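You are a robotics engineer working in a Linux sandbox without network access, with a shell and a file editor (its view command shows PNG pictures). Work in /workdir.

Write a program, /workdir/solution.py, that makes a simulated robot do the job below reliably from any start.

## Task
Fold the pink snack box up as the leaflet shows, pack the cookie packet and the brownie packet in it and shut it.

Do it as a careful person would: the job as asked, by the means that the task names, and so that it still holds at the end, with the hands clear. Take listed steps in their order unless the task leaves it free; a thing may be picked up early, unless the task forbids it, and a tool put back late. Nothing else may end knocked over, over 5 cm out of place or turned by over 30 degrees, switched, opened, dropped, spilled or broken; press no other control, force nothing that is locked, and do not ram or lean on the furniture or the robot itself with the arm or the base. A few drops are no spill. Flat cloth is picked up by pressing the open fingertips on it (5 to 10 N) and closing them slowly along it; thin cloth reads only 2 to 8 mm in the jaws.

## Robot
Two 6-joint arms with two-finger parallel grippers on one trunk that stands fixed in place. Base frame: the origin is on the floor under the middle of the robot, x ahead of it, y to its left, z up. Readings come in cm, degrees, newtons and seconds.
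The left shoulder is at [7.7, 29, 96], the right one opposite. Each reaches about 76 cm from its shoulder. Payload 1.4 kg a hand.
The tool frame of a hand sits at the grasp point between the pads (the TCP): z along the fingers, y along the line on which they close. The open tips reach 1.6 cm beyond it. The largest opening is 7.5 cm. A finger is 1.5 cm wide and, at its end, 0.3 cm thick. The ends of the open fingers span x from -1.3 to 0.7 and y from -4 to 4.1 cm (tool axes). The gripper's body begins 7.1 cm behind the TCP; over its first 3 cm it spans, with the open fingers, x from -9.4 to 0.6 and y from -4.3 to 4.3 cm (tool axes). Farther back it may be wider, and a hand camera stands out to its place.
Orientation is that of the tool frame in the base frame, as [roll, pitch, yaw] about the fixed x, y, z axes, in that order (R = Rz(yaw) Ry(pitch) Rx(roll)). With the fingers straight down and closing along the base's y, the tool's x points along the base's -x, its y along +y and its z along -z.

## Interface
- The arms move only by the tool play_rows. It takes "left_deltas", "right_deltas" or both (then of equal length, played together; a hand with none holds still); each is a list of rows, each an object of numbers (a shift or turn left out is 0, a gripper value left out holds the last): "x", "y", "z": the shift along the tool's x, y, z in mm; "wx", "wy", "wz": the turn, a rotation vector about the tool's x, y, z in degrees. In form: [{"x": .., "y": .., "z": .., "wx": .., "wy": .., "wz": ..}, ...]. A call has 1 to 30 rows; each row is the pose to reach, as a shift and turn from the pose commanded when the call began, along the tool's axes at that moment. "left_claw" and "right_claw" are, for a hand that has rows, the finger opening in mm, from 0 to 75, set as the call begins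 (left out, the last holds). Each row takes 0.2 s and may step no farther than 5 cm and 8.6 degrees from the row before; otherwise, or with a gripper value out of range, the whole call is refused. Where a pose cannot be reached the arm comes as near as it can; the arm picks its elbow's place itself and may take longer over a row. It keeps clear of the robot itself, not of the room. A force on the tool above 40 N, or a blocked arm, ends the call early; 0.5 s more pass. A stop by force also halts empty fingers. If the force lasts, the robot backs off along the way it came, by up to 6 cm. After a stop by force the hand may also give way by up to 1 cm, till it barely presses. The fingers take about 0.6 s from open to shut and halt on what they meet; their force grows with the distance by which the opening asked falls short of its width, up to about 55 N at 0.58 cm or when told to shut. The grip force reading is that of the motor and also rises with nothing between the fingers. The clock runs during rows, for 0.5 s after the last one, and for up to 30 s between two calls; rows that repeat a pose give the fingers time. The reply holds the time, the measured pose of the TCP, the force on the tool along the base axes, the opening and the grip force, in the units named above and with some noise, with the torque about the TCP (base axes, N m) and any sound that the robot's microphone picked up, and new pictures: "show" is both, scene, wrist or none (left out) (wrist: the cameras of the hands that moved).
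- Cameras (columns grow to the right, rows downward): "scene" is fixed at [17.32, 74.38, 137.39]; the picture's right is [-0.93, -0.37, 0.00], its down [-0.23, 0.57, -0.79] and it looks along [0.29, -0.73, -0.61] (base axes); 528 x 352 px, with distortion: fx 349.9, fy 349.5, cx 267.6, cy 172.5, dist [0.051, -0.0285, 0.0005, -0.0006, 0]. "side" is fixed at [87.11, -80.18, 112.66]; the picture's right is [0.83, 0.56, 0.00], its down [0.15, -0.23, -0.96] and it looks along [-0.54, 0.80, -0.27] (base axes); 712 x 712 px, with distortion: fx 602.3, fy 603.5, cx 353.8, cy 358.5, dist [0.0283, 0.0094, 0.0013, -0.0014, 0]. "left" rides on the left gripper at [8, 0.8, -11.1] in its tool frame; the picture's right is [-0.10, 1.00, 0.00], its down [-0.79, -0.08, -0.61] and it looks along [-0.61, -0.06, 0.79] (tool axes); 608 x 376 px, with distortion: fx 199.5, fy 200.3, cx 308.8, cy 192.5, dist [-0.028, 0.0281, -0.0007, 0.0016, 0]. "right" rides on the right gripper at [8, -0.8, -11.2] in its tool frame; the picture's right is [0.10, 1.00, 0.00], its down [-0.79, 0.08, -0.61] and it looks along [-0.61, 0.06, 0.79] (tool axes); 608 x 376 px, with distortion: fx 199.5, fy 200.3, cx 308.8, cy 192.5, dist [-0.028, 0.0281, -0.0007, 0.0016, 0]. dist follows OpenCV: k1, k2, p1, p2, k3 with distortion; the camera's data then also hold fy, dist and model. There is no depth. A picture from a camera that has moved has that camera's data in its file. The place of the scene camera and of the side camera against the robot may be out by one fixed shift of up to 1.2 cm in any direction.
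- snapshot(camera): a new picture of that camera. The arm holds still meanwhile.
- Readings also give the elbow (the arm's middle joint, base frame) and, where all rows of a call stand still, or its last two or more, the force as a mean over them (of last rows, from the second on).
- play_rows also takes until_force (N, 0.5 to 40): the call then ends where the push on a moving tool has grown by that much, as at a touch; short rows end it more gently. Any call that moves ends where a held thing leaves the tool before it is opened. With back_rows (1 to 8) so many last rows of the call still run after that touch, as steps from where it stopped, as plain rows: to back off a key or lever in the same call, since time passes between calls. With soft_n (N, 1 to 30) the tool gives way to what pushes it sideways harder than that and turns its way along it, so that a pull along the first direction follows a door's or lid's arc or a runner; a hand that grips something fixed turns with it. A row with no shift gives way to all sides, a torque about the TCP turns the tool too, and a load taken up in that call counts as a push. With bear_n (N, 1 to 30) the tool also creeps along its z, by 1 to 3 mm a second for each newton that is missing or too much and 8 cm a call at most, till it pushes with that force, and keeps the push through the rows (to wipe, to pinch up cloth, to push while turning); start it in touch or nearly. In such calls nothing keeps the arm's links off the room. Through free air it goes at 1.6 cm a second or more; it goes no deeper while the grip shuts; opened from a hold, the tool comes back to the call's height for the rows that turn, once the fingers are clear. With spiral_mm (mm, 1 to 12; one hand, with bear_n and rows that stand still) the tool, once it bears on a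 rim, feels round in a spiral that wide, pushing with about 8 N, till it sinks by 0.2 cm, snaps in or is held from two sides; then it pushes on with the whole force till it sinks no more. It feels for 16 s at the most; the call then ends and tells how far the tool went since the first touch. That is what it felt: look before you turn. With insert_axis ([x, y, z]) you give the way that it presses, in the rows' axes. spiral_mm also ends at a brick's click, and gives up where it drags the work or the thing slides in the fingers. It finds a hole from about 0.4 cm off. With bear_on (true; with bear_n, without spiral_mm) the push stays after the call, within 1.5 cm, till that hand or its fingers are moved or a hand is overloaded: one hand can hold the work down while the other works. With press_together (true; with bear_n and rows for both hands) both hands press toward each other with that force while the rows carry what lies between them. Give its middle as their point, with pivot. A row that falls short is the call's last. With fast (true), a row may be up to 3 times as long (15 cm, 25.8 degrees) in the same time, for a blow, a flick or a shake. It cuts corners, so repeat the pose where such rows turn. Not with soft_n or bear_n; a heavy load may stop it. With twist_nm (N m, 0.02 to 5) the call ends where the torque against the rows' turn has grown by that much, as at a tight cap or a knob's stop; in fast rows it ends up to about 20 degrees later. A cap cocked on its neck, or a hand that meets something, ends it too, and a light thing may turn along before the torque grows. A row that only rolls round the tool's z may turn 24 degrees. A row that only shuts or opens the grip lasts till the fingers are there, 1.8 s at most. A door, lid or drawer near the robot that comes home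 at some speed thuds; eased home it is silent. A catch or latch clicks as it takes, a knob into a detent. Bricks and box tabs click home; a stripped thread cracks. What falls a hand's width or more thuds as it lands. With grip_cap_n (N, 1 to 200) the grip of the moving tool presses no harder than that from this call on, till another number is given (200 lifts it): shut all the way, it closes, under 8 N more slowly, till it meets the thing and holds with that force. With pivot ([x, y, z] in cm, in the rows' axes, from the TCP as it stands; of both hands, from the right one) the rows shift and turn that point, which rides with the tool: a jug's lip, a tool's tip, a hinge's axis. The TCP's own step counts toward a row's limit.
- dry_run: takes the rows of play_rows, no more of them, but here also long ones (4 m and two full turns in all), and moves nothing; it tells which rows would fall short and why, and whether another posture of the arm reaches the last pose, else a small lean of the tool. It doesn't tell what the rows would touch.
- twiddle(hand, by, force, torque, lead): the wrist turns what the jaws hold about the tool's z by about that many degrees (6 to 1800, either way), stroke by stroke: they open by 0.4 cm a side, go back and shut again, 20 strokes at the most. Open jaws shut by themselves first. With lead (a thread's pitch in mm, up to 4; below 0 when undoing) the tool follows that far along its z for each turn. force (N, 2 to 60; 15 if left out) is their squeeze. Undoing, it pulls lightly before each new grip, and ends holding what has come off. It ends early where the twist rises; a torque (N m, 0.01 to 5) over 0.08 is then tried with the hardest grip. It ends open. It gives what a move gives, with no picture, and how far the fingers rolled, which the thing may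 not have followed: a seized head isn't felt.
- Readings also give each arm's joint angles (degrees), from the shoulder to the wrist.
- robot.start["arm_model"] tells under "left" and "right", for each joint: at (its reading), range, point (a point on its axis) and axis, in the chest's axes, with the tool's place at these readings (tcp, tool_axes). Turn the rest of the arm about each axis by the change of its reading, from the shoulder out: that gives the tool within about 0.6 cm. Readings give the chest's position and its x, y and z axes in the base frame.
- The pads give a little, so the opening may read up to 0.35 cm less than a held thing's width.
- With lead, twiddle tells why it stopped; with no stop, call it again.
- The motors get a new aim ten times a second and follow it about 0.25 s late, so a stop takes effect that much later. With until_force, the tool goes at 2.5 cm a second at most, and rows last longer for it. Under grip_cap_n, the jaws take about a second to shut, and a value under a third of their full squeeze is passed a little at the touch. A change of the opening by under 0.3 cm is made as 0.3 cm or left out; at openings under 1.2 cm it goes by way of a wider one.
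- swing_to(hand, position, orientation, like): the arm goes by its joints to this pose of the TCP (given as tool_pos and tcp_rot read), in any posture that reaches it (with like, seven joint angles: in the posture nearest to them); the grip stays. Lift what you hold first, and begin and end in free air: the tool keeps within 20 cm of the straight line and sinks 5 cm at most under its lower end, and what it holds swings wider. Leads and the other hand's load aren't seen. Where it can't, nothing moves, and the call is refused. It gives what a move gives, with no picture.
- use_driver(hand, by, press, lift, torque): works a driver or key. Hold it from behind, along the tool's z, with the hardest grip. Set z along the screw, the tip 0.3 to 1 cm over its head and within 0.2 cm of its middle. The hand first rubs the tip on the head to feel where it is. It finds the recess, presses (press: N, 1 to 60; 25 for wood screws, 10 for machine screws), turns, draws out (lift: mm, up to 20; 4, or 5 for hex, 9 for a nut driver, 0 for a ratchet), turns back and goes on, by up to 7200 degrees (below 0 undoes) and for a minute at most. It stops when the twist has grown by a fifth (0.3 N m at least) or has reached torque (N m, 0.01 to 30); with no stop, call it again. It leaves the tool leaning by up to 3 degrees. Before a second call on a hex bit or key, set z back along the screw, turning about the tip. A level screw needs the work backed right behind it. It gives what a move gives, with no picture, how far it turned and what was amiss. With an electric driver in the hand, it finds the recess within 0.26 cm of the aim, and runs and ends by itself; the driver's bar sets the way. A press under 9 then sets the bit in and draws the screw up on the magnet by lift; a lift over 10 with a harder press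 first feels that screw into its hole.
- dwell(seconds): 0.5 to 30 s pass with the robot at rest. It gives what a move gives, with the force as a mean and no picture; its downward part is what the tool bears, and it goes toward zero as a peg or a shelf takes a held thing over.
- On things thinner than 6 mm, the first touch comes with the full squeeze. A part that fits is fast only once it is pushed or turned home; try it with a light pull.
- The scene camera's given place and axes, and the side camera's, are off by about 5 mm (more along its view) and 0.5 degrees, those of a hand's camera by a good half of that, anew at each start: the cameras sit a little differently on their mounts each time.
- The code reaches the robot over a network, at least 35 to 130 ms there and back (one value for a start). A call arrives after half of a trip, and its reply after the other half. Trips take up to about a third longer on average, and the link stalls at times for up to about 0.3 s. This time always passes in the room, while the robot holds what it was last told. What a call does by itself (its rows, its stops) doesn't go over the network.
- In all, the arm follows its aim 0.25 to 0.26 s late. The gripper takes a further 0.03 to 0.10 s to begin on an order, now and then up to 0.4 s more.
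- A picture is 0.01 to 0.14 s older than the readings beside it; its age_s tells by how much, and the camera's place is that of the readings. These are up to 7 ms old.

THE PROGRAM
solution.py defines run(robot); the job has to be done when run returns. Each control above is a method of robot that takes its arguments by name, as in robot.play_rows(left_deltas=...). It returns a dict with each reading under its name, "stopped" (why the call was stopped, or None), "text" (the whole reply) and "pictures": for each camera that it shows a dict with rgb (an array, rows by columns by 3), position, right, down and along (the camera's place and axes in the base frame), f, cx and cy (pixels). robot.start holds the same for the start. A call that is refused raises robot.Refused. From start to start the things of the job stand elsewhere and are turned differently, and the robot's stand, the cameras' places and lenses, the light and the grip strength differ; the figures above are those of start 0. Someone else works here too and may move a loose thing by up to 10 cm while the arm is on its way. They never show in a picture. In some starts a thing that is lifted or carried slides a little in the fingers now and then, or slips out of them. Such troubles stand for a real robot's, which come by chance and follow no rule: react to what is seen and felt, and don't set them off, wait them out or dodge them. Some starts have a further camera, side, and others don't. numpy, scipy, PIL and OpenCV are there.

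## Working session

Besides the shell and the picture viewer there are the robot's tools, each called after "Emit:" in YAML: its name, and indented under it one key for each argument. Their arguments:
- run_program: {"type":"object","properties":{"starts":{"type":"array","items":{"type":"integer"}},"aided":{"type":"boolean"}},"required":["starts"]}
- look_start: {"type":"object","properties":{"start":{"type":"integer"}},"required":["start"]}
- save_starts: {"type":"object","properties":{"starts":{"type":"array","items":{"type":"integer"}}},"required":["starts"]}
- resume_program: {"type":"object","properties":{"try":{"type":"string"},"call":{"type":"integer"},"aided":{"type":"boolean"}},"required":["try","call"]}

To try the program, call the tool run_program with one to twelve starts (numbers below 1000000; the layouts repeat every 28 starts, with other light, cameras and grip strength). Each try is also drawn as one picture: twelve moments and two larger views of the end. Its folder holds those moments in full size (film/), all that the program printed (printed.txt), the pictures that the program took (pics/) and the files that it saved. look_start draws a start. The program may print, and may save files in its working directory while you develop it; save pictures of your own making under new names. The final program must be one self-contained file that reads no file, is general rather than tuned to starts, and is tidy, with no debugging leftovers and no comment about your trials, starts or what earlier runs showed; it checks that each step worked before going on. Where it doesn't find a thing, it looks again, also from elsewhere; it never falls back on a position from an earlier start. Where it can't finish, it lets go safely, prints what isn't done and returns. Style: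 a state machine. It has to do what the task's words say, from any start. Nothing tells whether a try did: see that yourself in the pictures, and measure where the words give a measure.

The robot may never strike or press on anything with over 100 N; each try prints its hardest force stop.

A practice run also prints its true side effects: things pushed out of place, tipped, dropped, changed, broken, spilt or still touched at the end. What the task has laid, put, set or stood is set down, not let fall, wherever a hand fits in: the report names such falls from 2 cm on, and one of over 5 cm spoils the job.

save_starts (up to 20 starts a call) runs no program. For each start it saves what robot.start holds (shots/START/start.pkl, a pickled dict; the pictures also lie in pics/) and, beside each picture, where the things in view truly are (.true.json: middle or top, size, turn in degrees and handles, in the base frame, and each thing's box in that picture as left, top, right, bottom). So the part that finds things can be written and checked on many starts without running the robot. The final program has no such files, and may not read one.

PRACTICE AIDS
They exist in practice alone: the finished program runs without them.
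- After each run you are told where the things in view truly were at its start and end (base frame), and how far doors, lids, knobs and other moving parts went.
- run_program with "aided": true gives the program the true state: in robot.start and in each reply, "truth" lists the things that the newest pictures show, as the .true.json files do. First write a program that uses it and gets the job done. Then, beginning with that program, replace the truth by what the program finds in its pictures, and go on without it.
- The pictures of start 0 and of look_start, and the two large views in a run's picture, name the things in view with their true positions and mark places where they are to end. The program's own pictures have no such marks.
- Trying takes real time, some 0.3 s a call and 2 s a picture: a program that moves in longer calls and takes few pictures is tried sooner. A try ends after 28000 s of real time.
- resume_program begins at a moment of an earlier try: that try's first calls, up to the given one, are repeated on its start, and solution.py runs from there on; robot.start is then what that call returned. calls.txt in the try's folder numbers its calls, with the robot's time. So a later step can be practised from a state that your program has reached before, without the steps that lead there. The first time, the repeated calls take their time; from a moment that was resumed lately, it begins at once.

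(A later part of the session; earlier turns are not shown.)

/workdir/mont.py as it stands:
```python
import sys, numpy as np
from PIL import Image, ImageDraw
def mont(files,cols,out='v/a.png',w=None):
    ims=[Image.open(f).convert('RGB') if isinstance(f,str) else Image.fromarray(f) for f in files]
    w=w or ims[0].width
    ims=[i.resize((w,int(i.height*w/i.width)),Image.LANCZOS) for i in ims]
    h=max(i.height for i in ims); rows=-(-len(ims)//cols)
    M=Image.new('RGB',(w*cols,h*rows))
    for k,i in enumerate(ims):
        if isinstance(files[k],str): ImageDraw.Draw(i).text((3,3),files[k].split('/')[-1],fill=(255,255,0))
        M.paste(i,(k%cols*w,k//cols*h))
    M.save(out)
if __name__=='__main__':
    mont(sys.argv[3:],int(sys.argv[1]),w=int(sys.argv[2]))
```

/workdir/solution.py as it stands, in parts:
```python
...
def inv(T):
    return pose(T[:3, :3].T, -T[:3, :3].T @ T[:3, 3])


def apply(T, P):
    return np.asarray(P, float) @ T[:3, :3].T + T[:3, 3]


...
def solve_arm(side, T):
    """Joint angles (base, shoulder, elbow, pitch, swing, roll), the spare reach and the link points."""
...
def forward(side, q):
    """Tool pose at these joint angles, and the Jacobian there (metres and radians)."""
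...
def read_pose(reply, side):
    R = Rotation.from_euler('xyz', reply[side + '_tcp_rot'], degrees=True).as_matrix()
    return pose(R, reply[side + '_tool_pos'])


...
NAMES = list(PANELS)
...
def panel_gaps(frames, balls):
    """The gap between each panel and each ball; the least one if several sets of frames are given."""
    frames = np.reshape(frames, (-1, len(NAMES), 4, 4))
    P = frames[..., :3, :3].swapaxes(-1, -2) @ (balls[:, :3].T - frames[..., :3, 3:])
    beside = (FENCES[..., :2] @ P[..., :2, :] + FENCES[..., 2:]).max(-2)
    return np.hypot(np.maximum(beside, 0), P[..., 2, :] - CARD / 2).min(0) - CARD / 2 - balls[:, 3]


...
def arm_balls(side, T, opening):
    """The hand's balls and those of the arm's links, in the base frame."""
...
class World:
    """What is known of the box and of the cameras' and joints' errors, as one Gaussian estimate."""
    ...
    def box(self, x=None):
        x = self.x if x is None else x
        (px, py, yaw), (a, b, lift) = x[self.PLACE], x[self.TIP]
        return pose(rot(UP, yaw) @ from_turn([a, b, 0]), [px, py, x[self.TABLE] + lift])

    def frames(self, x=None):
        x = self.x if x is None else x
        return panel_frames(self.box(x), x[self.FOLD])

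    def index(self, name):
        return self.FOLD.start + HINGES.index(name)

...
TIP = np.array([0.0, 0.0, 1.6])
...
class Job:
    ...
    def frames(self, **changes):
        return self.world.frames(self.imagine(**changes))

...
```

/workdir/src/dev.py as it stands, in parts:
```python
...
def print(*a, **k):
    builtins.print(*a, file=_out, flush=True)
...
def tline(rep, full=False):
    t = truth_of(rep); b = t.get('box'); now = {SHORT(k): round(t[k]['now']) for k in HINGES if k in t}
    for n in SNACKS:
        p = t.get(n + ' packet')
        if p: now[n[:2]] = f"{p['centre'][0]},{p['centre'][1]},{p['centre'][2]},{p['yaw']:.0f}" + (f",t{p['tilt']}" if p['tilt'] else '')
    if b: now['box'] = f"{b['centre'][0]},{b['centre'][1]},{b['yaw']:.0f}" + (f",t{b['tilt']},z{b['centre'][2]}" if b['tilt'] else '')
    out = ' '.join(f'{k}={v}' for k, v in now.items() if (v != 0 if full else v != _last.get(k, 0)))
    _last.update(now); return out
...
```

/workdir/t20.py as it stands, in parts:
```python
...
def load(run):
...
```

```bash
cd /workdir && for s in 10 16 6; do echo "--- $s"; cut -c1-200 runs/034_start$s/out.txt | grep -v "look  [rl] 0.9" | tail -62; done
```

```text
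--- 10
0 look  s 0.86 n113 d -0.8,0.2,-0.2  
== 0 t0 c3 -> calibrate co=33.3,-7.1,77.6,27 br=41.2,-3.0,77.6,27 box=42.9,21.1,-13
== 17 t35 c6 -> map_table co=33.3,-7.1,77.6,27 br=41.2,-3.0,77.6,27 box=42.9,21.1,-13
18 spot cookie r 0.62 [-1.   0.3  0.1] -3
18 spot brownie r 0.38 [-1.3  0.7  0.1] 9
edge 19.5
== 19 t42 c12 -> lift_ear co=33.3,-7.1,77.6,27 br=41.2,-3.0,77.6,27 box=42.9,21.1,-13
plan_ear ('ear_fL', 'left') 0.37 [ 0.12  0.   -0.99] holder [ 6.05 -7.92  0.63] [ 0.36  0.39 -0.85]
25 press r 5.1,-8.8,-0.4 F 1,1,-11 w 0.0 
27 look  l 0.85 n91 d -1.1,0.0,0.3  
33 touch 0.00 l -14.9,-8.3,-0.0 F 3,-4,-15 w 5.04 
34 push l -14.0,-8.2,0.2 F 4,-1,-2 w 5.08 
35 lift l -10.6,-8.6,4.6 F 0,1,1 w 5.04 efL=5
36 off l -14.6,-8.4,0.7 F -0,0,1 w 5.04 
38 stand l -12.3,-8.1,4.0 F 6,-0,-3 w 5.1 efL=42
41 look  l 0.86 n98 d -1.2,0.1,0.3  
== 42 t87 c17 -> lift_ear efL=20 co=33.3,-7.1,77.6,27 br=41.2,-3.0,77.6,27 box=42.9,21.1,-13
plan_ear ('ear_fL', 'left') 0.37 [ 0.12  0.   -0.99] holder [ 6.05 -7.93  0.63] [ 0.36  0.39 -0.85]
48 press r 5.0,-9.2,-0.3 F 0,1,-10 w 0.0 
50 look  l 0.83 n94 d -1.2,0.1,0.3  
53 touch -0.01 l -14.8,-8.4,0.0 F 3,-4,-15 w 5.04 efL=14
54 push l -13.6,-8.3,0.3 F 4,-1,-4 w 5.08 efL=15
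55 lift l -11.0,-8.5,4.5 F 0,1,1 w 5.06 efL=61
56 off l -14.8,-8.4,0.7 F -0,0,1 w 5.04 efL=28
58 stand l -7.4,-8.4,4.2 F 1,0,-0 w 5.06 efL=105
61 look  l 0.85 n99 d -1.2,0.1,0.5  
== 62 t130 c22 -> place_blank efL=56 co=33.3,-7.1,77.6,27 br=41.2,-3.0,77.6,27 box=42.9,21.1,-13
way [ 42.  21. -12.] -> [  37.   21. -112.] 12 261.2 7.8 0.1
place ear_fL left [ 1.   -0.03  0.  ] 85 True 13 13 0.26
65 look  l 0.85 n103 d -1.3,0.1,0.7  
67 round l -11.0,-8.9,3.7 F 2,-1,-2 w 2.65 
68 shut l -10.8,-8.9,3.8 F 1,-0,-2 w 0.21 box=43.0,21.1,-13
69 look  l 0.85 n98 d -1.2,0.2,0.6 efL=50/56 
70 carried l -8.0,-9.1,4.9 F -0,-0,-1 w 0.21 F=-1 efR=1 oR=1 efL=90 box=43.5,20.9,-13,t1,z76.3
71 carried l -8.3,-8.9,4.9 F 0,-0,0 w 0.21 F=-2 ebR=1 oR=0 efL=91 co=28.1,-11.7,77.6,59 br=32.7,-4.2,77.6,59 box=39.0,20.6,-111,t1,z76.3
== 73 t154 c27 -> prop_lid F=-2 efR=1 ebR=1 efL=91 co=28.1,-11.7,77.6,59 br=32.7,-4.2,77.6,59 box=39.0,20.6,-111,t1,z76.3
75 carried l -8.1,-10.2,4.6 F 0,2,-2 w 0.21 F=-4 wR=1 br=32.6,-4.2,77.6,59 box=37.2,20.8,-111,t16,z79.6
76 under r 8.6,18.7,-3.9 F -1,-1,-1 w 7.01 box=37.2,20.8,-112,t16,z79.6
77 carried l -8.2,-9.7,4.9 F -0,-0,-0 w 0.21 F=0 box=37.8,20.8,-111,t10,z78.5
78 carried l -10.3,-9.6,4.6 F 1,0,-1 w 0.21 efL=67 box=38.1,20.9,-112,t10,z78.4
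82 look  l 0.85 n154 d -1.2,0.3,0.7  tip 8/9
== 83 t177 c32 -> raise_front B=1 ebR=1 oR=-1 wR=2 efL=56 oL=1 co=28.1,-11.7,77.6,59 br=32.6,-4.2,77.6,59 box=38.0,20.8,-112,t9,z78.3
86 press l -0.0,-9.3,-0.8 F 0,-0,-13 w 0.0 F=9 B=5 lid=3 oR=0 wR=3 box=38.1,20.8,-111,t9,z77.2
87 tipped 88 r 10.3,-2.4,22.4 F -3,-2,-0 w 7.01 F=86 B=7 lid=4 box=32.9,22.9,-111,t86,z82.3
92 look  l 0.85 n113 d -1.4,0.4,0.2  tip 6/7
== 93 t208 c38 -> raise_back F=34 lid=1 efR=1 ebR=1 wR=2 efL=56 oL=1 co=28.1,-11.7,77.6,59 br=32.6,-4.2,77.6,59 box=38.2,21.0,-111,t7,z77.1
96 press l -4.1,-1.5,-1.1 F -1,2,-16 w 0.0 B=10 lid=6 wR=7 box=38.5,20.9,-111
97 look  l 0.87 n149 d -2.0,0.6,0.4  
99 forked r 8.7,0.8,11.0 F -2,-2,-2 w 7.03 B=115 lid=5 wR=5
104 look  l 0.84 n163 d -1.6,0.4,-0.1  
== 105 t246 c45 -> set_back F=35 B=60 efR=1 ebR=1 wR=1 efL=56 co=28.1,-11.7,77.6,59 br=32.6,-4.2,77.6,59 box=39.4,20.8,-111
107 press l -15.6,1.3,-0.0 F 0,-0,-13 w 0.0 
110 half r 5.5,4.6,4.6 F -2,-5,-6 w 0.0 B=78 lid=-5 tL=-1 iL=1 wL=-2 box=37.6,22.1,-119
111 STOP stopped in row 9 (right hand): the force on the tool passed its limit at 40 N (the readings are from after the stop); the commanded pose is now the measured one
112 held r 8.5,1.8,-0.0 F -1,-1,-3 w 0.0 B=73 oL=1 tL=0 iL=0 box=35.9,24.0,-128,t1,z76.3
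116 look  r 0.33 n161 d 1.7,-2.8,15.9 F=36 B=90/62 ebR=-8/1 ebL=-8/1 
== 117 t310 c68 -> take_front B=62 lid=1 ebR=1 wR=1 efL=56 ebL=1 wL=-1 co=28.1,-11.7,77.6,59 br=32.6,-4.2,77.6,59 box=36.1,24.0,-127
120   >> right hand out of reach, approached as far as the arm can: row 11 (row 11: the arm would meet the robot's body; short by 0.3 cm and 1.0 degrees)
121 scooped r 4.9,-5.0,3.9 F 1,1,2 w 4.49 F=34 box=36.0,24.2,-128
122 shut r 4.9,-5.0,3.9 F 1,1,2 w 0.0 
SETBACK take_front the fingers have missed the card
== 122 t323 c73 -> None F=34 B=62 efR=1 ebR=1 efL=56 ebL=1 co=28.1,-11.7,77.6,59 br=32.6,-4.2,77.6,59 box=36.0,24.2,-128
--- 16
== 0 t0 c2 -> find_blank co=48.7,-6.4,77.6,80 br=50.1,2.3,77.6,80 box=41.1,29.8,-121
0 look  s 0.94 n78 d -0.2,1.8,0.4  
== 0 t0 c4 -> calibrate co=48.7,-6.4,77.6,80 br=50.1,2.3,77.6,80 box=41.1,29.8,-121
5 look  r 0.87 n102 d 0.0,0.6,0.4  
9 look  r 0.87 n120 d 0.3,-0.0,0.6  
== 17 t33 c7 -> map_table co=48.7,-6.4,77.6,80 br=50.1,2.3,77.6,80 box=41.1,29.8,-121
18 spot cookie r 0.61 [-0.7  0.5  0.1] 4
18 spot brownie r 0.35 [-0.8  0.8  0.1] -8
edge 25.5
== 19 t40 c12 -> lift_ear co=48.7,-6.4,77.6,80 br=50.1,2.3,77.6,80 box=41.1,29.8,-121
plan_ear ('ear_fL', 'left') 0.37 [ 0.12  0.   -0.99] holder [ 5.25 -8.38  0.42] [ 0.2   0.49 -0.85]
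24 press r 6.3,-7.6,-0.1 F -1,-1,-10 w 0.0 box=41.2,29.9,-121
29 touch 0.00 l -14.7,-8.4,-0.0 F -1,-0,-4 w 4.96 
30 push l -13.9,-8.3,0.2 F 3,-0,-2 w 5.0 
31 lift l -12.1,-8.2,4.4 F 2,-0,-1 w 5.0 efL=47
32 off l -14.7,-8.1,0.7 F -0,-0,0 w 4.96 efL=20
34 stand l -7.1,-8.4,4.0 F 0,0,0 w 5.0 efL=109
== 38 t80 c17 -> place_blank efL=58 co=48.7,-6.4,77.6,80 br=50.1,2.3,77.6,80 box=41.2,29.9,-121
way [  40.   31. -120.] -> [  38.   24. -104.] 2 21.4 8.9 0.0
 plan place_blank l cost 2.2 worst 0/7 2.0 strain 0.0 ball 66 gap 0.5 shelf [ 48  16 154  -5  26  47]
place ear_fL left [0.77 0.64 0.  ] 65 True 3 3 2.23
41 look  l 0.89 n146 d -0.9,0.7,0.9  
43 round l -10.7,-9.0,3.8 F 0,0,-0 w 2.55 
44 shut l -10.5,-9.0,3.9 F -0,-0,-0 w 0.22 box=41.1,29.8,-121
46 carried l -10.1,-9.3,4.2 F -0,-0,-0 w 0.22 efL=63 box=40.9,29.6,-120
47 carried l -9.9,-9.7,4.1 F -0,2,-1 w 0.22 co=48.7,-6.5,77.6,80 br=50.3,2.2,77.6,80 box=37.9,23.1,-105
48 look  l 0.89 n162 d -0.4,0.6,1.1  
== 49 t98 c19 -> prop_lid efL=63 co=48.8,-6.5,77.6,80 br=50.3,2.2,77.6,80 box=37.9,23.1,-104
 plan prop_lid r cost 13.3 worst 12/30 4.4 strain 0.0 ball 20 gap -0.8 other [ 29  67  64  -3 129  52]
51   >> left hand out of reach, approached as far as the arm can: row 1 (row 1: the arm would meet the robot's body; short by 0.4 cm and 4.0 degrees)
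51 carried l -10.5,-8.1,2.9 F -0,-0,0 w 0.22 br=50.4,2.2,77.6,80
52 under r 8.6,18.5,-4.9 F -1,-1,-1 w 6.99 
53 carried l -10.8,-6.8,3.8 F 1,-0,-6 w 0.22 F=6 B=1 efL=64 co=49.0,-6.7,77.6,77 br=50.9,1.9,77.6,78 box=39.1,23.4,-104,t1,z76.3
54 carried l -11.7,-6.1,4.1 F 2,0,-3 w 0.22 F=3 B=2 lid=1 efL=62 co=49.0,-6.8,77.6,77 br=51.0,1.8,77.6,77 box=39.8,23.6,-105,t3,z76.6
SETBACK prop_lid the lid does not rest on the finger
== 60 t118 c24 -> None F=1 efL=58 co=49.0,-6.8,77.6,77 br=51.0,1.8,77.6,77 box=39.8,23.6,-105
--- 6
== 0 t0 c2 -> find_blank co=41.9,-5.6,77.6,-39 br=48.7,-11.2,77.6,-39 box=39.7,29.4,-90
0 look  s 0.93 n73 d -0.1,-1.6,-0.3  
== 0 t0 c4 -> calibrate co=41.9,-5.6,77.6,-39 br=48.7,-11.2,77.6,-39 box=39.7,29.4,-90
7 look  r 0.86 n126 d 1.4,-0.4,-0.4  
9 look  r 0.87 n111 d 1.2,-0.4,-0.4  
== 17 t34 c7 -> map_table co=41.9,-5.6,77.6,-39 br=48.7,-11.2,77.6,-39 box=39.7,29.4,-90
18 spot cookie r 0.60 [-0.2  0.1  0.2] 3
18 spot brownie r 0.32 [0.2 0.8 0.2] 3
edge 26.5
== 19 t42 c13 -> lift_ear co=41.9,-5.6,77.6,-39 br=48.7,-11.2,77.6,-39 box=39.7,29.4,-90
plan_ear ('ear_fL', 'left') 0.17 [ 0.12  0.   -0.99] holder [ 5.27 -8.14  0.37] [ 0.16  0.34 -0.93]
24 press r 6.7,-8.4,0.2 F -2,1,-12 w 0.0 
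31 touch -0.05 l -14.7,-8.3,0.1 F -1,-0,-7 w 4.96 
32 push l -13.8,-8.3,0.2 F 3,-0,-1 w 4.99 
33 lift l -11.9,-8.3,4.6 F 2,-0,-2 w 4.98 efL=49
34 off l -14.5,-8.4,0.8 F -0,-0,0 w 4.98 efL=22
36 stand l -7.1,-8.4,4.1 F 0,-0,1 w 4.98 efL=107
== 40 t86 c18 -> place_blank efL=58 co=41.9,-5.6,77.6,-39 br=48.7,-11.2,77.6,-39 box=39.7,29.4,-90
way [ 40.  30. -90.] -> [  38.   17. -108.] 4 24.6 3.4 0.0
place ear_fL left [ 0.99 -0.16  0.  ] 85 True 5 5 0.27
43 look  l 0.89 n105 d -0.1,0.4,0.2  
46 round l -10.8,-8.9,3.8 F 0,-0,-0 w 2.58 
47 shut l -10.6,-8.9,3.9 F -0,-0,-0 w 0.19 
48 look  l 0.85 n97 d -0.1,0.2,0.0  
49 carried l -8.7,-8.9,4.5 F -1,0,-0 w 0.19 efL=83 box=39.6,29.0,-90
50 carried l -8.7,-8.8,4.6 F 0,-0,-0 w 0.19 efL=84 co=41.6,-7.5,77.6,-35 br=48.8,-12.5,77.6,-35 box=38.1,16.7,-108
== 52 t108 c22 -> prop_lid efL=84 co=41.6,-7.5,77.6,-35 br=48.8,-12.5,77.6,-35 box=38.1,16.7,-108
54 carried l -8.8,-9.8,4.6 F -0,1,-1 w 0.19 F=-4 efL=82 br=48.8,-12.5,77.6,-34 box=36.5,16.7,-108,t16,z79.5
55 under r 8.5,18.2,-5.7 F -0,0,-0 w 7.01 box=36.5,16.7,-108,t16,z79.6
56 carried l -8.6,-9.3,4.7 F -0,-0,0 w 0.19 F=0 box=37.1,16.5,-108,t10,z78.2
57 carried l -10.8,-9.3,4.1 F 1,0,0 w 0.19 efL=59 box=37.3,16.8,-109,t10,z78.1
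== 62 t129 c26 -> raise_front B=1 efL=58 oL=1 co=41.6,-7.5,77.6,-35 br=48.8,-12.5,77.6,-34 box=37.2,16.7,-110,t8,z78.2
65 press l -0.0,-9.6,-1.0 F 1,1,-16 w 0.0 F=8 B=5 lid=3 oR=1 wR=1 box=37.3,16.7,-109,t7,z77.0
66 tipped 88 r 10.6,-3.4,22.1 F -1,-1,-0 w 7.01 F=87 B=7 lid=5 wR=3 box=31.9,18.5,-109,t87,z82.3
== 72 t160 c32 -> raise_back F=34 lid=1 oR=1 wR=2 efL=57 oL=1 co=41.6,-7.5,77.6,-35 br=48.8,-12.5,77.6,-34 box=37.6,16.6,-110,t8,z77.0
74 press l -4.9,-2.9,-0.5 F -1,1,-18 w 0.0 B=10 lid=7 box=37.7,16.6,-110
77 forked r 8.7,1.5,11.4 F -3,-3,-2 w 7.01 B=111 lid=5 tuck=-1 wR=6
== 83 t196 c39 -> set_back F=34 B=59 lid=1 oR=1 wR=1 efL=57 oL=1 co=41.6,-7.5,77.6,-35 br=48.8,-12.5,77.6,-34 box=37.8,16.6,-111
86 press l -15.6,1.7,0.1 F 0,-0,-13 w 0.0 oL=0
89 half r 5.4,3.9,4.7 F -1,-4,-5 w 0.0 B=113 lid=-4 wL=-1
91 held r 5.4,2.6,2.1 F -1,-2,-17 w 0.0 B=143 lid=-40 ebR=-14 oR=0 ebL=-14 wL=-5
94 look  r 0.87 n137 d 0.2,0.2,1.2 F=36 B=77/81 lid=-11/-16 ebL=-8/-1 
== 95 t247 c52 -> take_front B=81 lid=-16 ebR=-1 wR=1 efL=57 ebL=-1 tL=-1 iL=1 wL=-1 co=41.6,-7.5,77.6,-35 br=48.8,-12.5,77.6,-34 box=37.8,16.6,-111
99 scooped r 4.3,-6.2,4.9 F -0,3,-0 w 4.58 F=62 B=80
100 shut r 4.2,-5.7,5.0 F -0,2,-0 w 0.26 F=89 box=37.9,16.5,-110
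104 look  l+r 0.91 n208 d 0.2,0.2,0.5 lid=-14 
== 105 t261 c53 -> fold_ears F=89 B=80 ebR=-1 efL=57 ebL=-1 tL=-1 iL=1 wL=-1 co=41.6,-7.5,77.6,-35 br=48.8,-12.5,77.6,-34 box=38.0,16.5,-110
```

```bash
cd /workdir && for s in 0 2 9 13 17 22 27; do echo "--- $s"; cut -c1-170 runs/034_start$s/out.txt | grep -A9 "> set_back" | grep -v "^== .*set_back" | head -7; done; ls runs/034_start10 runs/034_start10/film
```

```text
--- 0
87 press l -15.7,1.9,0.1 F -0,-0,-14 w 0.0 oL=0
90 half r 5.5,2.8,4.0 F -0,-2,-4 w 0.0 B=131 lid=2
92 held r 5.7,1.6,2.1 F -1,-1,-16 w 0.0 B=154 lid=0 ebR=-49 efL=53 ebL=-51
95 look  r 0.80 n145 d 0.8,0.0,0.8 lid=3/0 ebR=-22 ebL=-8/-26 
== 96 t234 c48 -> take_front F=35 B=92 wR=5 efL=53 ebL=-26 tL=-1 iL=1 co=48.2,-19.8,77.6,12 br=56.8,-17.9,77.6,12 box=40.3,9.1,-104
98 look  r 0.86 n141 d 0.8,0.2,0.8 B=91 ebR=-22 ebL=-8/-26 
100 scooped r 4.0,-6.1,5.4 F 0,3,-2 w 4.49 F=62
--- 2
84 press l -15.8,1.7,-0.0 F 0,-0,-13 w 0.0 oL=0
87 half r 5.6,2.6,3.5 F 0,-2,-3 w 0.0 B=134
89 held r 5.3,2.1,1.7 F -1,-1,-15 w 0.0 B=152 ebR=-44 ebL=-44
92 look  r 0.90 n137 d -1.3,-0.3,-0.0 ebR=-8 ebL=-8/-21 
== 93 t241 c50 -> take_front F=35 B=90 lid=1 wR=1 efL=55 ebL=-21 iL=1 co=51.8,-16.6,77.6,-33 br=59.1,-21.4,77.6,-33 box=42.5,8.0,-106
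95 look  r 0.91 n114 d -1.4,-0.5,-0.2 B=91 ebR=-17 ebL=-8/-21 
97 scooped r 4.0,-6.0,5.4 F -1,3,-2 w 4.56 F=66
--- 9
108 press l -15.8,1.7,0.1 F 0,-0,-13 w 0.0 oL=0
111 half r 5.5,2.8,3.4 F 2,-2,-3 w 0.0 B=135 lid=2 ebR=-1 ebL=-1 iL=1
113 held r 5.2,2.6,1.6 F -0,-2,-15 w 0.0 B=151 ebR=-40 ebL=-40
116 look  r 0.83 n150 d 1.1,-0.4,-0.8 ebR=-17 ebL=-8/-19 
== 117 t282 c60 -> take_front F=36 B=90 lid=1 tuck=-1 wR=5 efL=57 ebL=-19 tL=-1 iL=1 co=54.5,-12.9,77.6,-175 br=45.8,-13.5,77.6,-176 box=38.3,14.1,-98
119 look  r 0.96 n139 d 1.0,-0.4,-0.9 B=89 ebR=-17 
121 scooped r 4.2,-5.7,4.9 F 1,2,0 w 4.54 F=67 B=89
--- 13
86 press l -15.4,1.1,-0.0 F -0,0,-13 w 0.0 oL=0
 plan set_back r cost 5.2 worst 0/19 1.4 strain 0.0 ball 51 gap 0.3 wingR [ 19  78  54 -23 140  76]
89 half r 5.5,3.0,3.5 F -0,-2,-4 w 0.0 B=136 ebR=-1 ebL=-1 iL=1
91 held r 6.1,1.7,1.5 F -3,-1,-16 w 0.0 B=156 lid=0 ebR=-56 efL=48 ebL=-58 wL=-1
94 look  r 0.76 n187 d -0.9,0.9,1.5 ebR=-8/-30 ebL=-8/-31 
== 95 t243 c50 -> take_front B=93 lid=1 ebR=-30 wR=1 efL=48 ebL=-30 tL=-1 iL=1 wL=-1 co=44.6,-12.5,77.6,10 br=53.2,-10.9,77.6,10 box=48.5,16.0,-106
97 look  r 0.79 n132 d -1.0,0.9,1.5 B=93 ebR=-9 ebL=-8/-30 
--- 17
90 press l -15.8,1.7,0.2 F 0,0,-14 w 0.0 oL=0
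93 half r 5.6,2.6,3.2 F 0,-2,-3 w 0.0 B=135 ebR=-1 efL=57 ebL=-1 iL=1
95 held r 5.7,1.7,1.8 F -1,-1,-16 w 0.0 B=152 ebR=-42 ebL=-42
98 look  r 0.87 n149 d -0.4,0.3,-0.5 ebR=-18 ebL=-8/-20 
== 99 t244 c50 -> take_front F=36 B=90 lid=1 tuck=-1 wR=1 efL=57 ebL=-20 tL=-1 iL=1 co=44.7,-20.4,77.6,149 br=37.1,-15.9,77.6,149 box=40.1,13.3,-98
101 look  r 0.90 n127 d -0.4,0.3,-0.5 B=89 ebR=-18 ebL=-8/-20 
103 scooped r 4.5,-5.8,5.0 F -1,3,-1 w 4.57 F=66
--- 22
84 press l -15.7,1.7,-0.2 F -0,0,-13 w 0.0 oL=0
87 half r 5.8,3.0,3.6 F -1,-2,-3 w 0.0 B=126 oR=0 box=36.8,17.3,-110
89 held r 6.2,1.3,1.1 F -1,-0,-14 w 0.0 B=160 lid=0 ebR=-68 efL=42 ebL=-69 iL=1
92 look  r 0.72 n139 d -0.3,0.9,1.8 F=24 lid=4/0 ebR=-14 efL=60/43 ebL=-8/-34 
== 93 t241 c56 -> take_front B=94 tuck=-1 efR=1 wR=1 efL=43 ebL=-34 tL=-1 iL=1 co=38.5,-7.6,77.6,-38 br=45.4,-13.0,77.6,-38 box=36.8,17.3,-110
95 look  r 0.91 n127 d -0.5,1.0,1.7 B=92 ebR=-32 efL=48/43 ebL=-8/-34 
97 scooped r 4.2,-6.3,5.1 F -1,3,-1 w 4.48 F=59 B=92 box=36.8,17.2,-109
--- 27
105 press l -15.5,1.6,-0.1 F -0,0,-13 w 0.0 oL=0
 plan set_back r cost 3.1 worst 0/18 1.3 strain 0.5 ball 41 gap 0.1 wingR [  7  66  65  22 166  28]
108 half r 5.4,3.3,4.0 F 0,-3,-3 w 0.0 B=125 oR=0 wR=1
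110 held r 5.3,2.0,1.6 F -1,-1,-15 w 0.0 B=156 lid=0 ebR=-55 efL=49 ebL=-55 wL=-1
113 look  r 0.80 n186 d -0.2,-0.8,-0.4 ebR=-9/-28 ebL=-8/-28 
== 114 t276 c55 -> take_front B=92 ebR=-28 wR=1 efL=47 ebL=-28 tL=-1 iL=1 wL=-1 co=48.3,-24.6,77.6,-29 br=56.0,-28.8,77.6,-28 box=41.3,4.0,-107
116 look  r 0.79 n123 d -0.4,-0.8,-0.2 B=93 ebR=-12 ebL=-8/-28 
runs/034_start10:
calls.txt
ck_000_calibrate.key
ck_000_calibrate.pkl
ck_000_find_blank.key
ck_000_find_blank.pkl
ck_017_map_table.key
ck_017_map_table.pkl
ck_019_lift_ear.key
ck_019_lift_ear.pkl
ck_042_lift_ear.key
ck_042_lift_ear.pkl
ck_062_place_blank.key
ck_062_place_blank.pkl
ck_073_prop_lid.key
ck_073_prop_lid.pkl
ck_083_raise_front.key
ck_083_raise_front.pkl
ck_093_raise_back.key
ck_093_raise_back.pkl
ck_105_set_back.key
ck_105_set_back.pkl
ck_117_take_front.key
ck_117_take_front.pkl
ck_122_None.key
ck_122_None.pkl
film
film.png
log.pkl
map10.png
o000_scene.jpg
o005_right.jpg
o007_right.jpg
o009_right.jpg
o012_left.jpg
o014_left.jpg
o016_left.jpg
o021_left.jpg
o027_left.jpg
o041_left.jpg
o045_left.jpg
o050_left.jpg
o061_left.jpg
o065_left.jpg
o069_left.jpg
o072_left.jpg
o082_left.jpg
o092_left.jpg
o097_left.jpg
o104_left.jpg
o116_right.jpg
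o119_right.jpg
out.txt
pics
printed.txt
s018_brownie.jpg
s018_cookie.jpg
solution.py

runs/034_start10/film:
00_0s.png
01_18s.png
02_35s.png
03_55s.png
04_78s.png
05_96s.png
06_113s.png
07_137s.png
08_168s.png
09_216s.png
10_263s.png
11_323s.png
```

```bash
cd /workdir && cat > t21.py <<'EOF'
import sys, pickle, numpy as np, solution as S
from solution import *
for run,a,b in [(r.split(':')[0],*map(int,r.split(':')[1:])) for r in sys.argv[1:]]:
    L=pickle.load(open(f'runs/{run}/log.pkl','rb')); print(run)
    for e in L[a:b+1]:
        if 'time' not in e: continue
        W=World(L[0]); W.x=e['x']; B=W.box()
        out=[]
        for h in ('right',):
            q=solve_arm(h,read_pose(e,h))[0]; T=forward(h,q+W.x[W.OFFSET[h]])[0]; Tb=inv(B)@T
            out.append(f"tip {apply(Tb,TIP).round(1)} z {Tb[:3,2].round(2)} x {Tb[:3,0].round(2)} q {q.round().astype(int)}")
        print(e['n'],e['call'],round(e['time']),*out,S.tline(e))
EOF
python3 - <<'EOF'
import re
s=open('/workdir/src/dev.py').read()
print('ok')
EOF
cat > /tmp/pp.py <<'EOF'
EOF
sed -i 's/^_out = open.*$/_out = open("out.txt", "w") if REAL else None/' src/dev.py; python3 t21.py 034_start10:107:113 034_start6:86:93 034_start22:84:91 034_start0:87:94; python3 mont.py 2 900 runs/034_start10/film/10_263s.png runs/034_start10/o104_left.jpg
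```

```text
ok
034_start10
107 play_rows 257 tip [15.2  9.9 14.7] z [-0.93 -0.3  -0.21] x [ 0.37 -0.76 -0.53] q [ 21  35 113 -31 151  33] F=35 B=60 ebR=1 wR=1 efL=56 co=28.1,-11.7,77.6,59 br=32.6,-4.2,77.6,59 box=39.4,20.8,-111
108 play_rows 263 tip [10.3 16.7 10.2] z [-0.93 -0.29 -0.21] x [ 0.16 -0.86  0.48] q [ 19  60  87 -30 152  95] tuck=-1
109 play_rows 264 tip [ 5.6 14.9  9.4] z [-0.93 -0.3  -0.21] x [ 0.17 -0.86  0.49] q [ 24  66  79 -31 149  99] 
110 play_rows 268 tip [5.5 4.6 4.6] z [-0.54 -0.46 -0.7 ] x [-0.14 -0.77  0.62] q [ 35  65  59  39 132  84] B=78 lid=-5 tL=-1 iL=1 wL=-2 box=37.6,22.1,-119
111 play_rows 271 tip [8.4 1.8 0. ] z [-0.26 -0.09 -0.96] x [-0.03 -0.99  0.1 ] q [ 45  60  64  44 100  71] B=73 oL=1 tL=0 iL=0 box=35.9,24.0,-128,t1,z76.3
112 dwell 280 tip [ 8.5  1.8 -0. ] z [-0.26 -0.09 -0.96] x [-0.04 -0.99  0.11] q [ 45  60  64  45 100  71] 
113 play_rows 285 tip [5.6 8.5 8.6] z [-0.77 -0.6  -0.22] x [ 0.44 -0.75  0.5 ] q [ 28  71  62   3 161  76] B=56 lid=0 ebL=1 oL=0 box=36.1,24.0,-127
034_start6
86 play_rows 206 tip [14.6 10.4 14.6] z [-0.86 -0.28 -0.43] x [ 0.47 -0.76 -0.45] q [ 18  32 100  12 149  11] B=59 lid=1 tuck=0 ebR=0 efL=57 ebL=0 wL=0 co=41.6,-7.5,77.6,-35 br=48.8,-12.5,77.6,-34 box=37.8,16.6,-111
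87 play_rows 214 tip [ 9.9 16.9 10.4] z [-0.86 -0.28 -0.43] x [ 0.06 -0.89  0.46] q [ 15  56  77  14 150  68] 
88 play_rows 216 tip [ 5.6 15.4  8.5] z [-0.86 -0.28 -0.43] x [ 0.06 -0.88  0.47] q [ 20  61  73   7 148  75] 
89 play_rows 219 tip [5.4 3.9 4.7] z [-0.53 -0.46 -0.71] x [ 0.29 -0.89  0.36] q [ 32  64  58  46 135  48] B=113 lid=-4 oR=1 wL=-1
90 play_rows 221 tip [5.4 2.8 2.3] z [-0.28 -0.28 -0.92] x [-0.2  -0.92  0.35] q [ 38  64  54  56 115  74] B=139 lid=-36 ebR=-5 oR=0 ebL=-5 wL=-5
91 dwell 231 tip [5.4 2.6 2.1] z [-0.28 -0.29 -0.92] x [-0.19 -0.92  0.35] q [ 38  64  55  56 114  74] B=143 lid=-40 ebR=-14 ebL=-14
92 play_rows 235 tip [5.8 8.2 8.2] z [-0.75 -0.61 -0.24] x [ 0.44 -0.74  0.51] q [ 24  71  60  25 167  57] B=86 lid=-20 ebR=-1 ebL=-1 iL=1 wL=-1
93 play_rows 243 tip [ 5.2 -1.4 12.2] z [-0.41  0.19 -0.89] x [ 0.81 -0.37 -0.45] q [56 40 70 44 86  9] B=81 lid=-16 tL=-1
034_start22
84 play_rows 201 tip [14.6  9.9 14.6] z [-0.85 -0.29 -0.43] x [ 0.48 -0.76 -0.44] q [ 20  30 103  10 148  12] B=60 lid=1 tuck=-1 ebR=0 efL=55 ebL=0 tL=0 iL=0 wL=0 co=38.5,-7.6,77.6,-38 br=45.4,-13.0,77.6,-38 box=36.8,17.3,-109
85 play_rows 209 tip [ 9.9 16.3 11.1] z [-0.86 -0.27 -0.43] x [ 0.05 -0.89  0.46] q [ 17  52  83  10 149  70] 
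86 play_rows 210 tip [ 5.6 14.9  9.3] z [-0.86 -0.28 -0.42] x [ 0.06 -0.88  0.47] q [ 22  57  79   2 147  78] F=30
87 play_rows 214 tip [5.8 3.  3.6] z [-0.51 -0.49 -0.71] x [-0.15 -0.76  0.63] q [ 33  60  71  39 136  77] B=126 box=36.8,17.3,-110
88 play_rows 216 tip [6.1 2.  2.4] z [-0.25 -0.32 -0.92] x [-0.22 -0.9   0.37] q [ 39  63  57  58 115  76] B=142 ebR=-10 ebL=-10
89 dwell 226 tip [6.2 1.3 1.1] z [-0.22 -0.3  -0.93] x [-0.21 -0.92  0.34] q [ 40  64  57  57 113  75] B=160 lid=0 ebR=-68 efL=42 ebL=-69 iL=1
90 play_rows 230 tip [5.6 8.5 9. ] z [-0.77 -0.58 -0.24] x [ 0.41 -0.76  0.51] q [ 25  66  69  13 165  65] B=94 ebR=-34 efL=43 ebL=-34 tL=-1
91 play_rows 238 tip [ 5.1 -1.5 12.1] z [-0.4   0.2  -0.89] x [ 0.81 -0.39 -0.45] q [57 40 70 45 85 11] efR=1
034_start0
87 play_rows 196 tip [14.7 10.8 14.4] z [-0.97  0.09 -0.21] x [ 0.03 -0.85 -0.53] q [  6  33 118 -33 152  38] B=60 lid=1 tuck=0 ebR=0 wR=5 efL=57 ebL=0 tL=0 iL=0 co=48.2,-19.8,77.6,12 br=56.8,-17.9,77.6,12 box=40.3,9.1,-104
88 play_rows 202 tip [10.1 16.5 10.6] z [-0.93 -0.29 -0.22] x [ 0.3  -0.95 -0.02] q [  7  75  42  44 168  25] 
89 play_rows 203 tip [ 5.7 14.7  9.7] z [-0.93 -0.3  -0.21] x [ 0.31 -0.95  0.  ] q [ 12  72  52  21 166  42] 
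90 play_rows 207 tip [5.5 2.8 4. ] z [-0.34 -0.37 -0.86] x [-0.64 -0.58  0.5 ] q [ 26  61  61  64 121  91] B=131 lid=2
91 play_rows 209 tip [5.7 2.1 2.9] z [-0.27 -0.28 -0.92] x [-0.66 -0.64  0.38] q [ 29  58  66  60 114  93] B=143 ebR=-10 ebL=-10
92 dwell 219 tip [5.7 1.6 2.1] z [-0.26 -0.29 -0.92] x [-0.66 -0.64  0.38] q [ 29  59  67  59 114  93] B=154 lid=0 ebR=-49 efL=53 ebL=-51
93 play_rows 223 tip [5.6 8.8 9.3] z [-0.76 -0.22 -0.61] x [-0.   -0.94  0.35] q [ 18  56  70  37 140  56] B=92 ebR=-25 ebL=-26 tL=-1 iL=1
94 play_rows 229 tip [ 4.5 -1.6 13. ] z [-0.41  0.24 -0.88] x [ 0.75 -0.46 -0.47] q [46 30 86 38 90  6] F=35 efR=0
```

View /workdir/v/a.png

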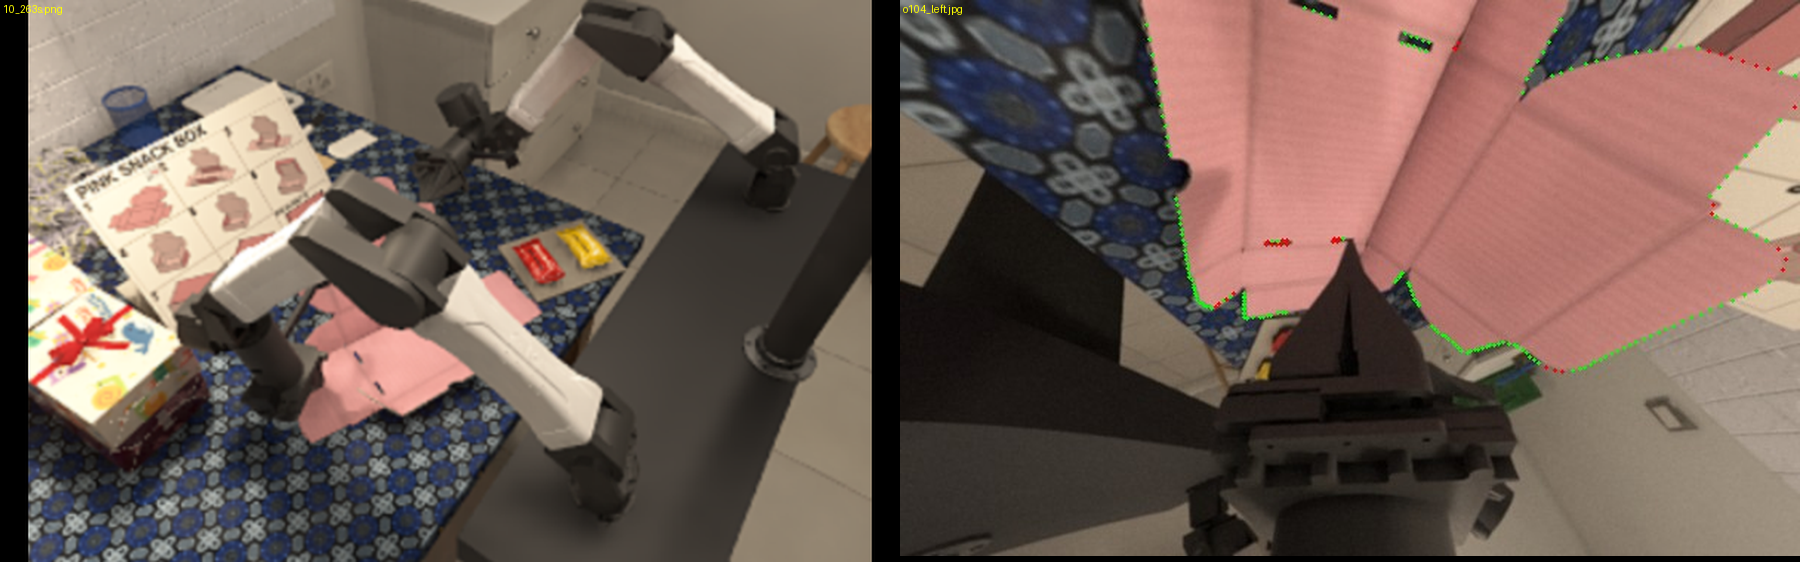

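```bash
cd /workdir && cat src/kin.py | sed -n 60,140p; cat > t21.py <<'EOF'
import sys, pickle, numpy as np, solution as S
from solution import *
for run,a in [(r.split(':')[0],int(r.split(':')[1])) for r in sys.argv[1:]]:
    L=pickle.load(open(f'runs/{run}/log.pkl','rb')); print(run)
    e=L[a]; W=World(L[0]); W.x=e['x'].copy(); h='left'
    q=solve_arm(h,read_pose(e,h))[0]; T=forward(h,q+W.x[W.OFFSET[h]])[0]; b=arm_balls(h,T,0); Tb=inv(W.box())@T
    print(q.round(),'z',Tb[:3,2],'x',Tb[:3,0], e['left_elbow'])
    out=[]
    for back in range(60,160,10):
        W.x[W.index('back')]=back; g=panel_gaps(W.frames(),b)[[NAMES.index(n) for n in ('lid','wingL','tuck','wingR')]]; k,i=np.unravel_index(g.argmin(),g.shape)
        out.append(f'{back}:{g.min():.1f}/{k}/{i}')
    print(*out)
EOF
python3 t21.py 034_start10:107 034_start6:86 034_start22:84 034_start0:87 034_start13:86 034_start17:90
```

```text
def from_turn(w):
    return Rotation.from_rotvec(np.radians(w)).as_matrix()


def aim(z, x):
    """Tool axes with the fingers along z and the camera side as near to x as may be."""
    z = unit(z)
    x = unit(np.asarray(x, float) - z * np.dot(x, z))
    return np.column_stack([x, cross(z, x), z])


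def blend(A, B, s):
    R = A[:3, :3] @ from_turn(s * turn_of(A[:3, :3].T @ B[:3, :3]))
    return pose(R, A[:3, 3] + s * (B[:3, 3] - A[:3, 3]))


BASE = {'left': np.array([6.0, 30.0, 96.0]), 'right': np.array([6.0, -30.0, 96.0])}
UPPER, FORE, FORE_BEND, LINK4, LINK6, TOOL_OFF = 26.4, 25.22, 13.77, 7.4, 16.65, 4.4
LIMITS = np.array([[-148, 173], [-88, 118], [2, 175], [-88, 88], [2, 178], [-118, 118]], float)


def solve_arm(side, T):
    """Joint angles (base, shoulder, elbow, pitch, swing, roll), the spare reach and the link points."""
    x, z, p = T[:3, 0], T[:3, 2], T[:3, 3]
    W = p - TOOL_OFF * x - LINK6 * z - BASE[side]
    a = math.atan2(W[1], W[0])
    r = np.array([math.cos(a), math.sin(a), 0.0])
    n = np.array([-r[1], r[0], 0.0])
    swing = math.asin(np.clip(z @ n, -1, 1))
    dip = math.atan2(-z[2], z @ r)
    d = math.cos(dip) * r - math.sin(dip) * UP
    P = W - LINK4 * d - 2.0 * r
    u, v = P @ r, P[2]
    L = math.hypot(u, v)
    spare = UPPER + FORE - L
    c = np.clip((L * L - UPPER ** 2 - FORE ** 2) / (2 * UPPER * FORE), -1, 1)
    bend = math.acos(c)
    lean = math.atan2(u, v) - math.atan2(FORE * math.sin(bend), UPPER + FORE * c)
    q2, q3 = math.degrees(lean), math.degrees(bend) + FORE_BEND
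    q4 = math.degrees(dip) + 90 - q2 - q3
    x0 = cross(n, d)
    q6 = math.degrees(math.atan2(cross(x0, x) @ z, x0 @ x))
    q = np.array([math.degrees(a), q2, q3, q4, 90 + math.degrees(swing), q6])
    S = BASE[side] + 2.0 * r
    elbow = S + UPPER * (math.sin(lean) * r + math.cos(lean) * UP)
    return q, spare, np.array([S, elbow, S + P, BASE[side] + W])


def forward(side, q):
    """Tool pose at these joint angles, and the Jacobian there (metres and radians)."""
    a, q2, q3, q4, q5, q6 = np.radians(q)
    r = np.array([math.cos(a), math.sin(a), 0.0])
    n = np.array([-r[1], r[0], 0.0])
    S = BASE[side] + 2.0 * r
    E = S + UPPER * (math.sin(q2) * r + math.cos(q2) * UP)
    b = q2 + q3 - math.radians(FORE_BEND)
    P = E + FORE * (math.sin(b) * r + math.cos(b) * UP)
    dip = q2 + q3 + q4 - math.pi / 2
    d = math.cos(dip) * r - math.sin(dip) * UP
    W = P + LINK4 * d
    z = math.sin(q5) * d - math.cos(q5) * n
    x0 = cross(n, d)
    x = math.cos(q6) * x0 + math.sin(q6) * cross(z, x0)
    T = pose(np.column_stack([x, cross(z, x), z]), W + TOOL_OFF * x + LINK6 * z)
    axes = np.array([UP, n, n, n, -x0, z])
    points = np.array([BASE[side], S, E, P, W, W])
    return T, np.vstack([np.cross(axes, T[:3, 3] - points).T / 100, axes.T])


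def slack(side, T):
    """How far the pose is from the arm's limits, in degrees (below 0: out of reach)."""
    q, spare, _ = solve_arm(side, T)
    m = min((q - LIMITS[:, 0]).min(), (LIMITS[:, 1] - q).min())
    return min(m, (spare - 0.3) * 10)


def read_pose(reply, side):
    R = Rotation.from_euler('xyz', reply[side + '_tcp_rot'], degrees=True).as_matrix()
    return pose(R, reply[side + '_tool_pos'])
034_start10
[ 14.  46.  90.  50.  86. -92.] z [ 0.16 -0.07 -0.99] x [0.76 0.65 0.08] [26.29, 35.09, 114.4]
60:3.3/1/71 70:1.1/1/71 80:-1.2/1/71 90:-0.4/1/70 100:1.4/1/69 110:2.4/1/51 120:1.2/1/51 130:1.3/1/51 140:2.5/1/51 150:3.6/1/38
034_start6
[  7.  51.  81.  56.  83. -42.] z [ 0.15 -0.06 -0.99] x [ 0.93 -0.33  0.16] [28.3, 32.8, 112.71]
60:5.1/1/48 70:3.8/1/48 80:2.7/1/48 90:2.1/1/48 100:1.6/1/69 110:-1.0/1/71 120:0.1/1/71 130:2.8/1/71 140:3.5/1/41 150:3.8/1/35
034_start22
[ 6. 57. 72. 64. 77. 14.] z [ 0.32 -0.11 -0.94] x [ 0.15 -0.97  0.17] [30.01, 32.7, 110.41]
60:2.6/1/60 70:2.6/1/56 80:2.5/1/56 90:2.0/1/52 100:1.6/1/48 110:1.5/1/48 120:2.3/1/48 130:3.6/1/48 140:4.0/1/17 150:4.4/1/11
034_start0
[-3. 62. 61. 69. 76.  1.] z [ 0.32 -0.1  -0.94] x [ 0.15 -0.98  0.16] [31.31, 28.71, 108.4]
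60:2.6/1/60 70:2.5/1/56 80:2.4/1/56 90:1.9/1/52 100:1.6/1/48 110:1.6/1/48 120:2.4/1/48 130:3.7/1/17 140:4.1/1/17 150:4.5/1/11
034_start13
[ 8. 60. 62. 49. 72.  2.] z [ 0.25  0.23 -0.94] x [ 0.29 -0.95 -0.15] [30.62, 33.2, 109.17]
60:4.4/1/60 70:3.5/1/60 80:3.0/1/56 90:2.5/1/56 100:1.8/1/52 110:1.3/1/48 120:1.1/1/48 130:2.1/1/48 140:2.9/1/71 150:3.2/1/71
034_start17
[ 5. 56. 74. 62. 73.  4.] z [ 0.31 -0.12 -0.94] x [ 0.15 -0.97  0.17] [29.7, 32.09, 111.01]
60:2.6/1/60 70:2.5/1/56 80:2.4/1/56 90:1.9/1/52 100:1.6/1/48 110:1.5/1/48 120:2.4/1/48 130:3.7/1/17 140:4.1/1/17 150:4.4/1/11
```

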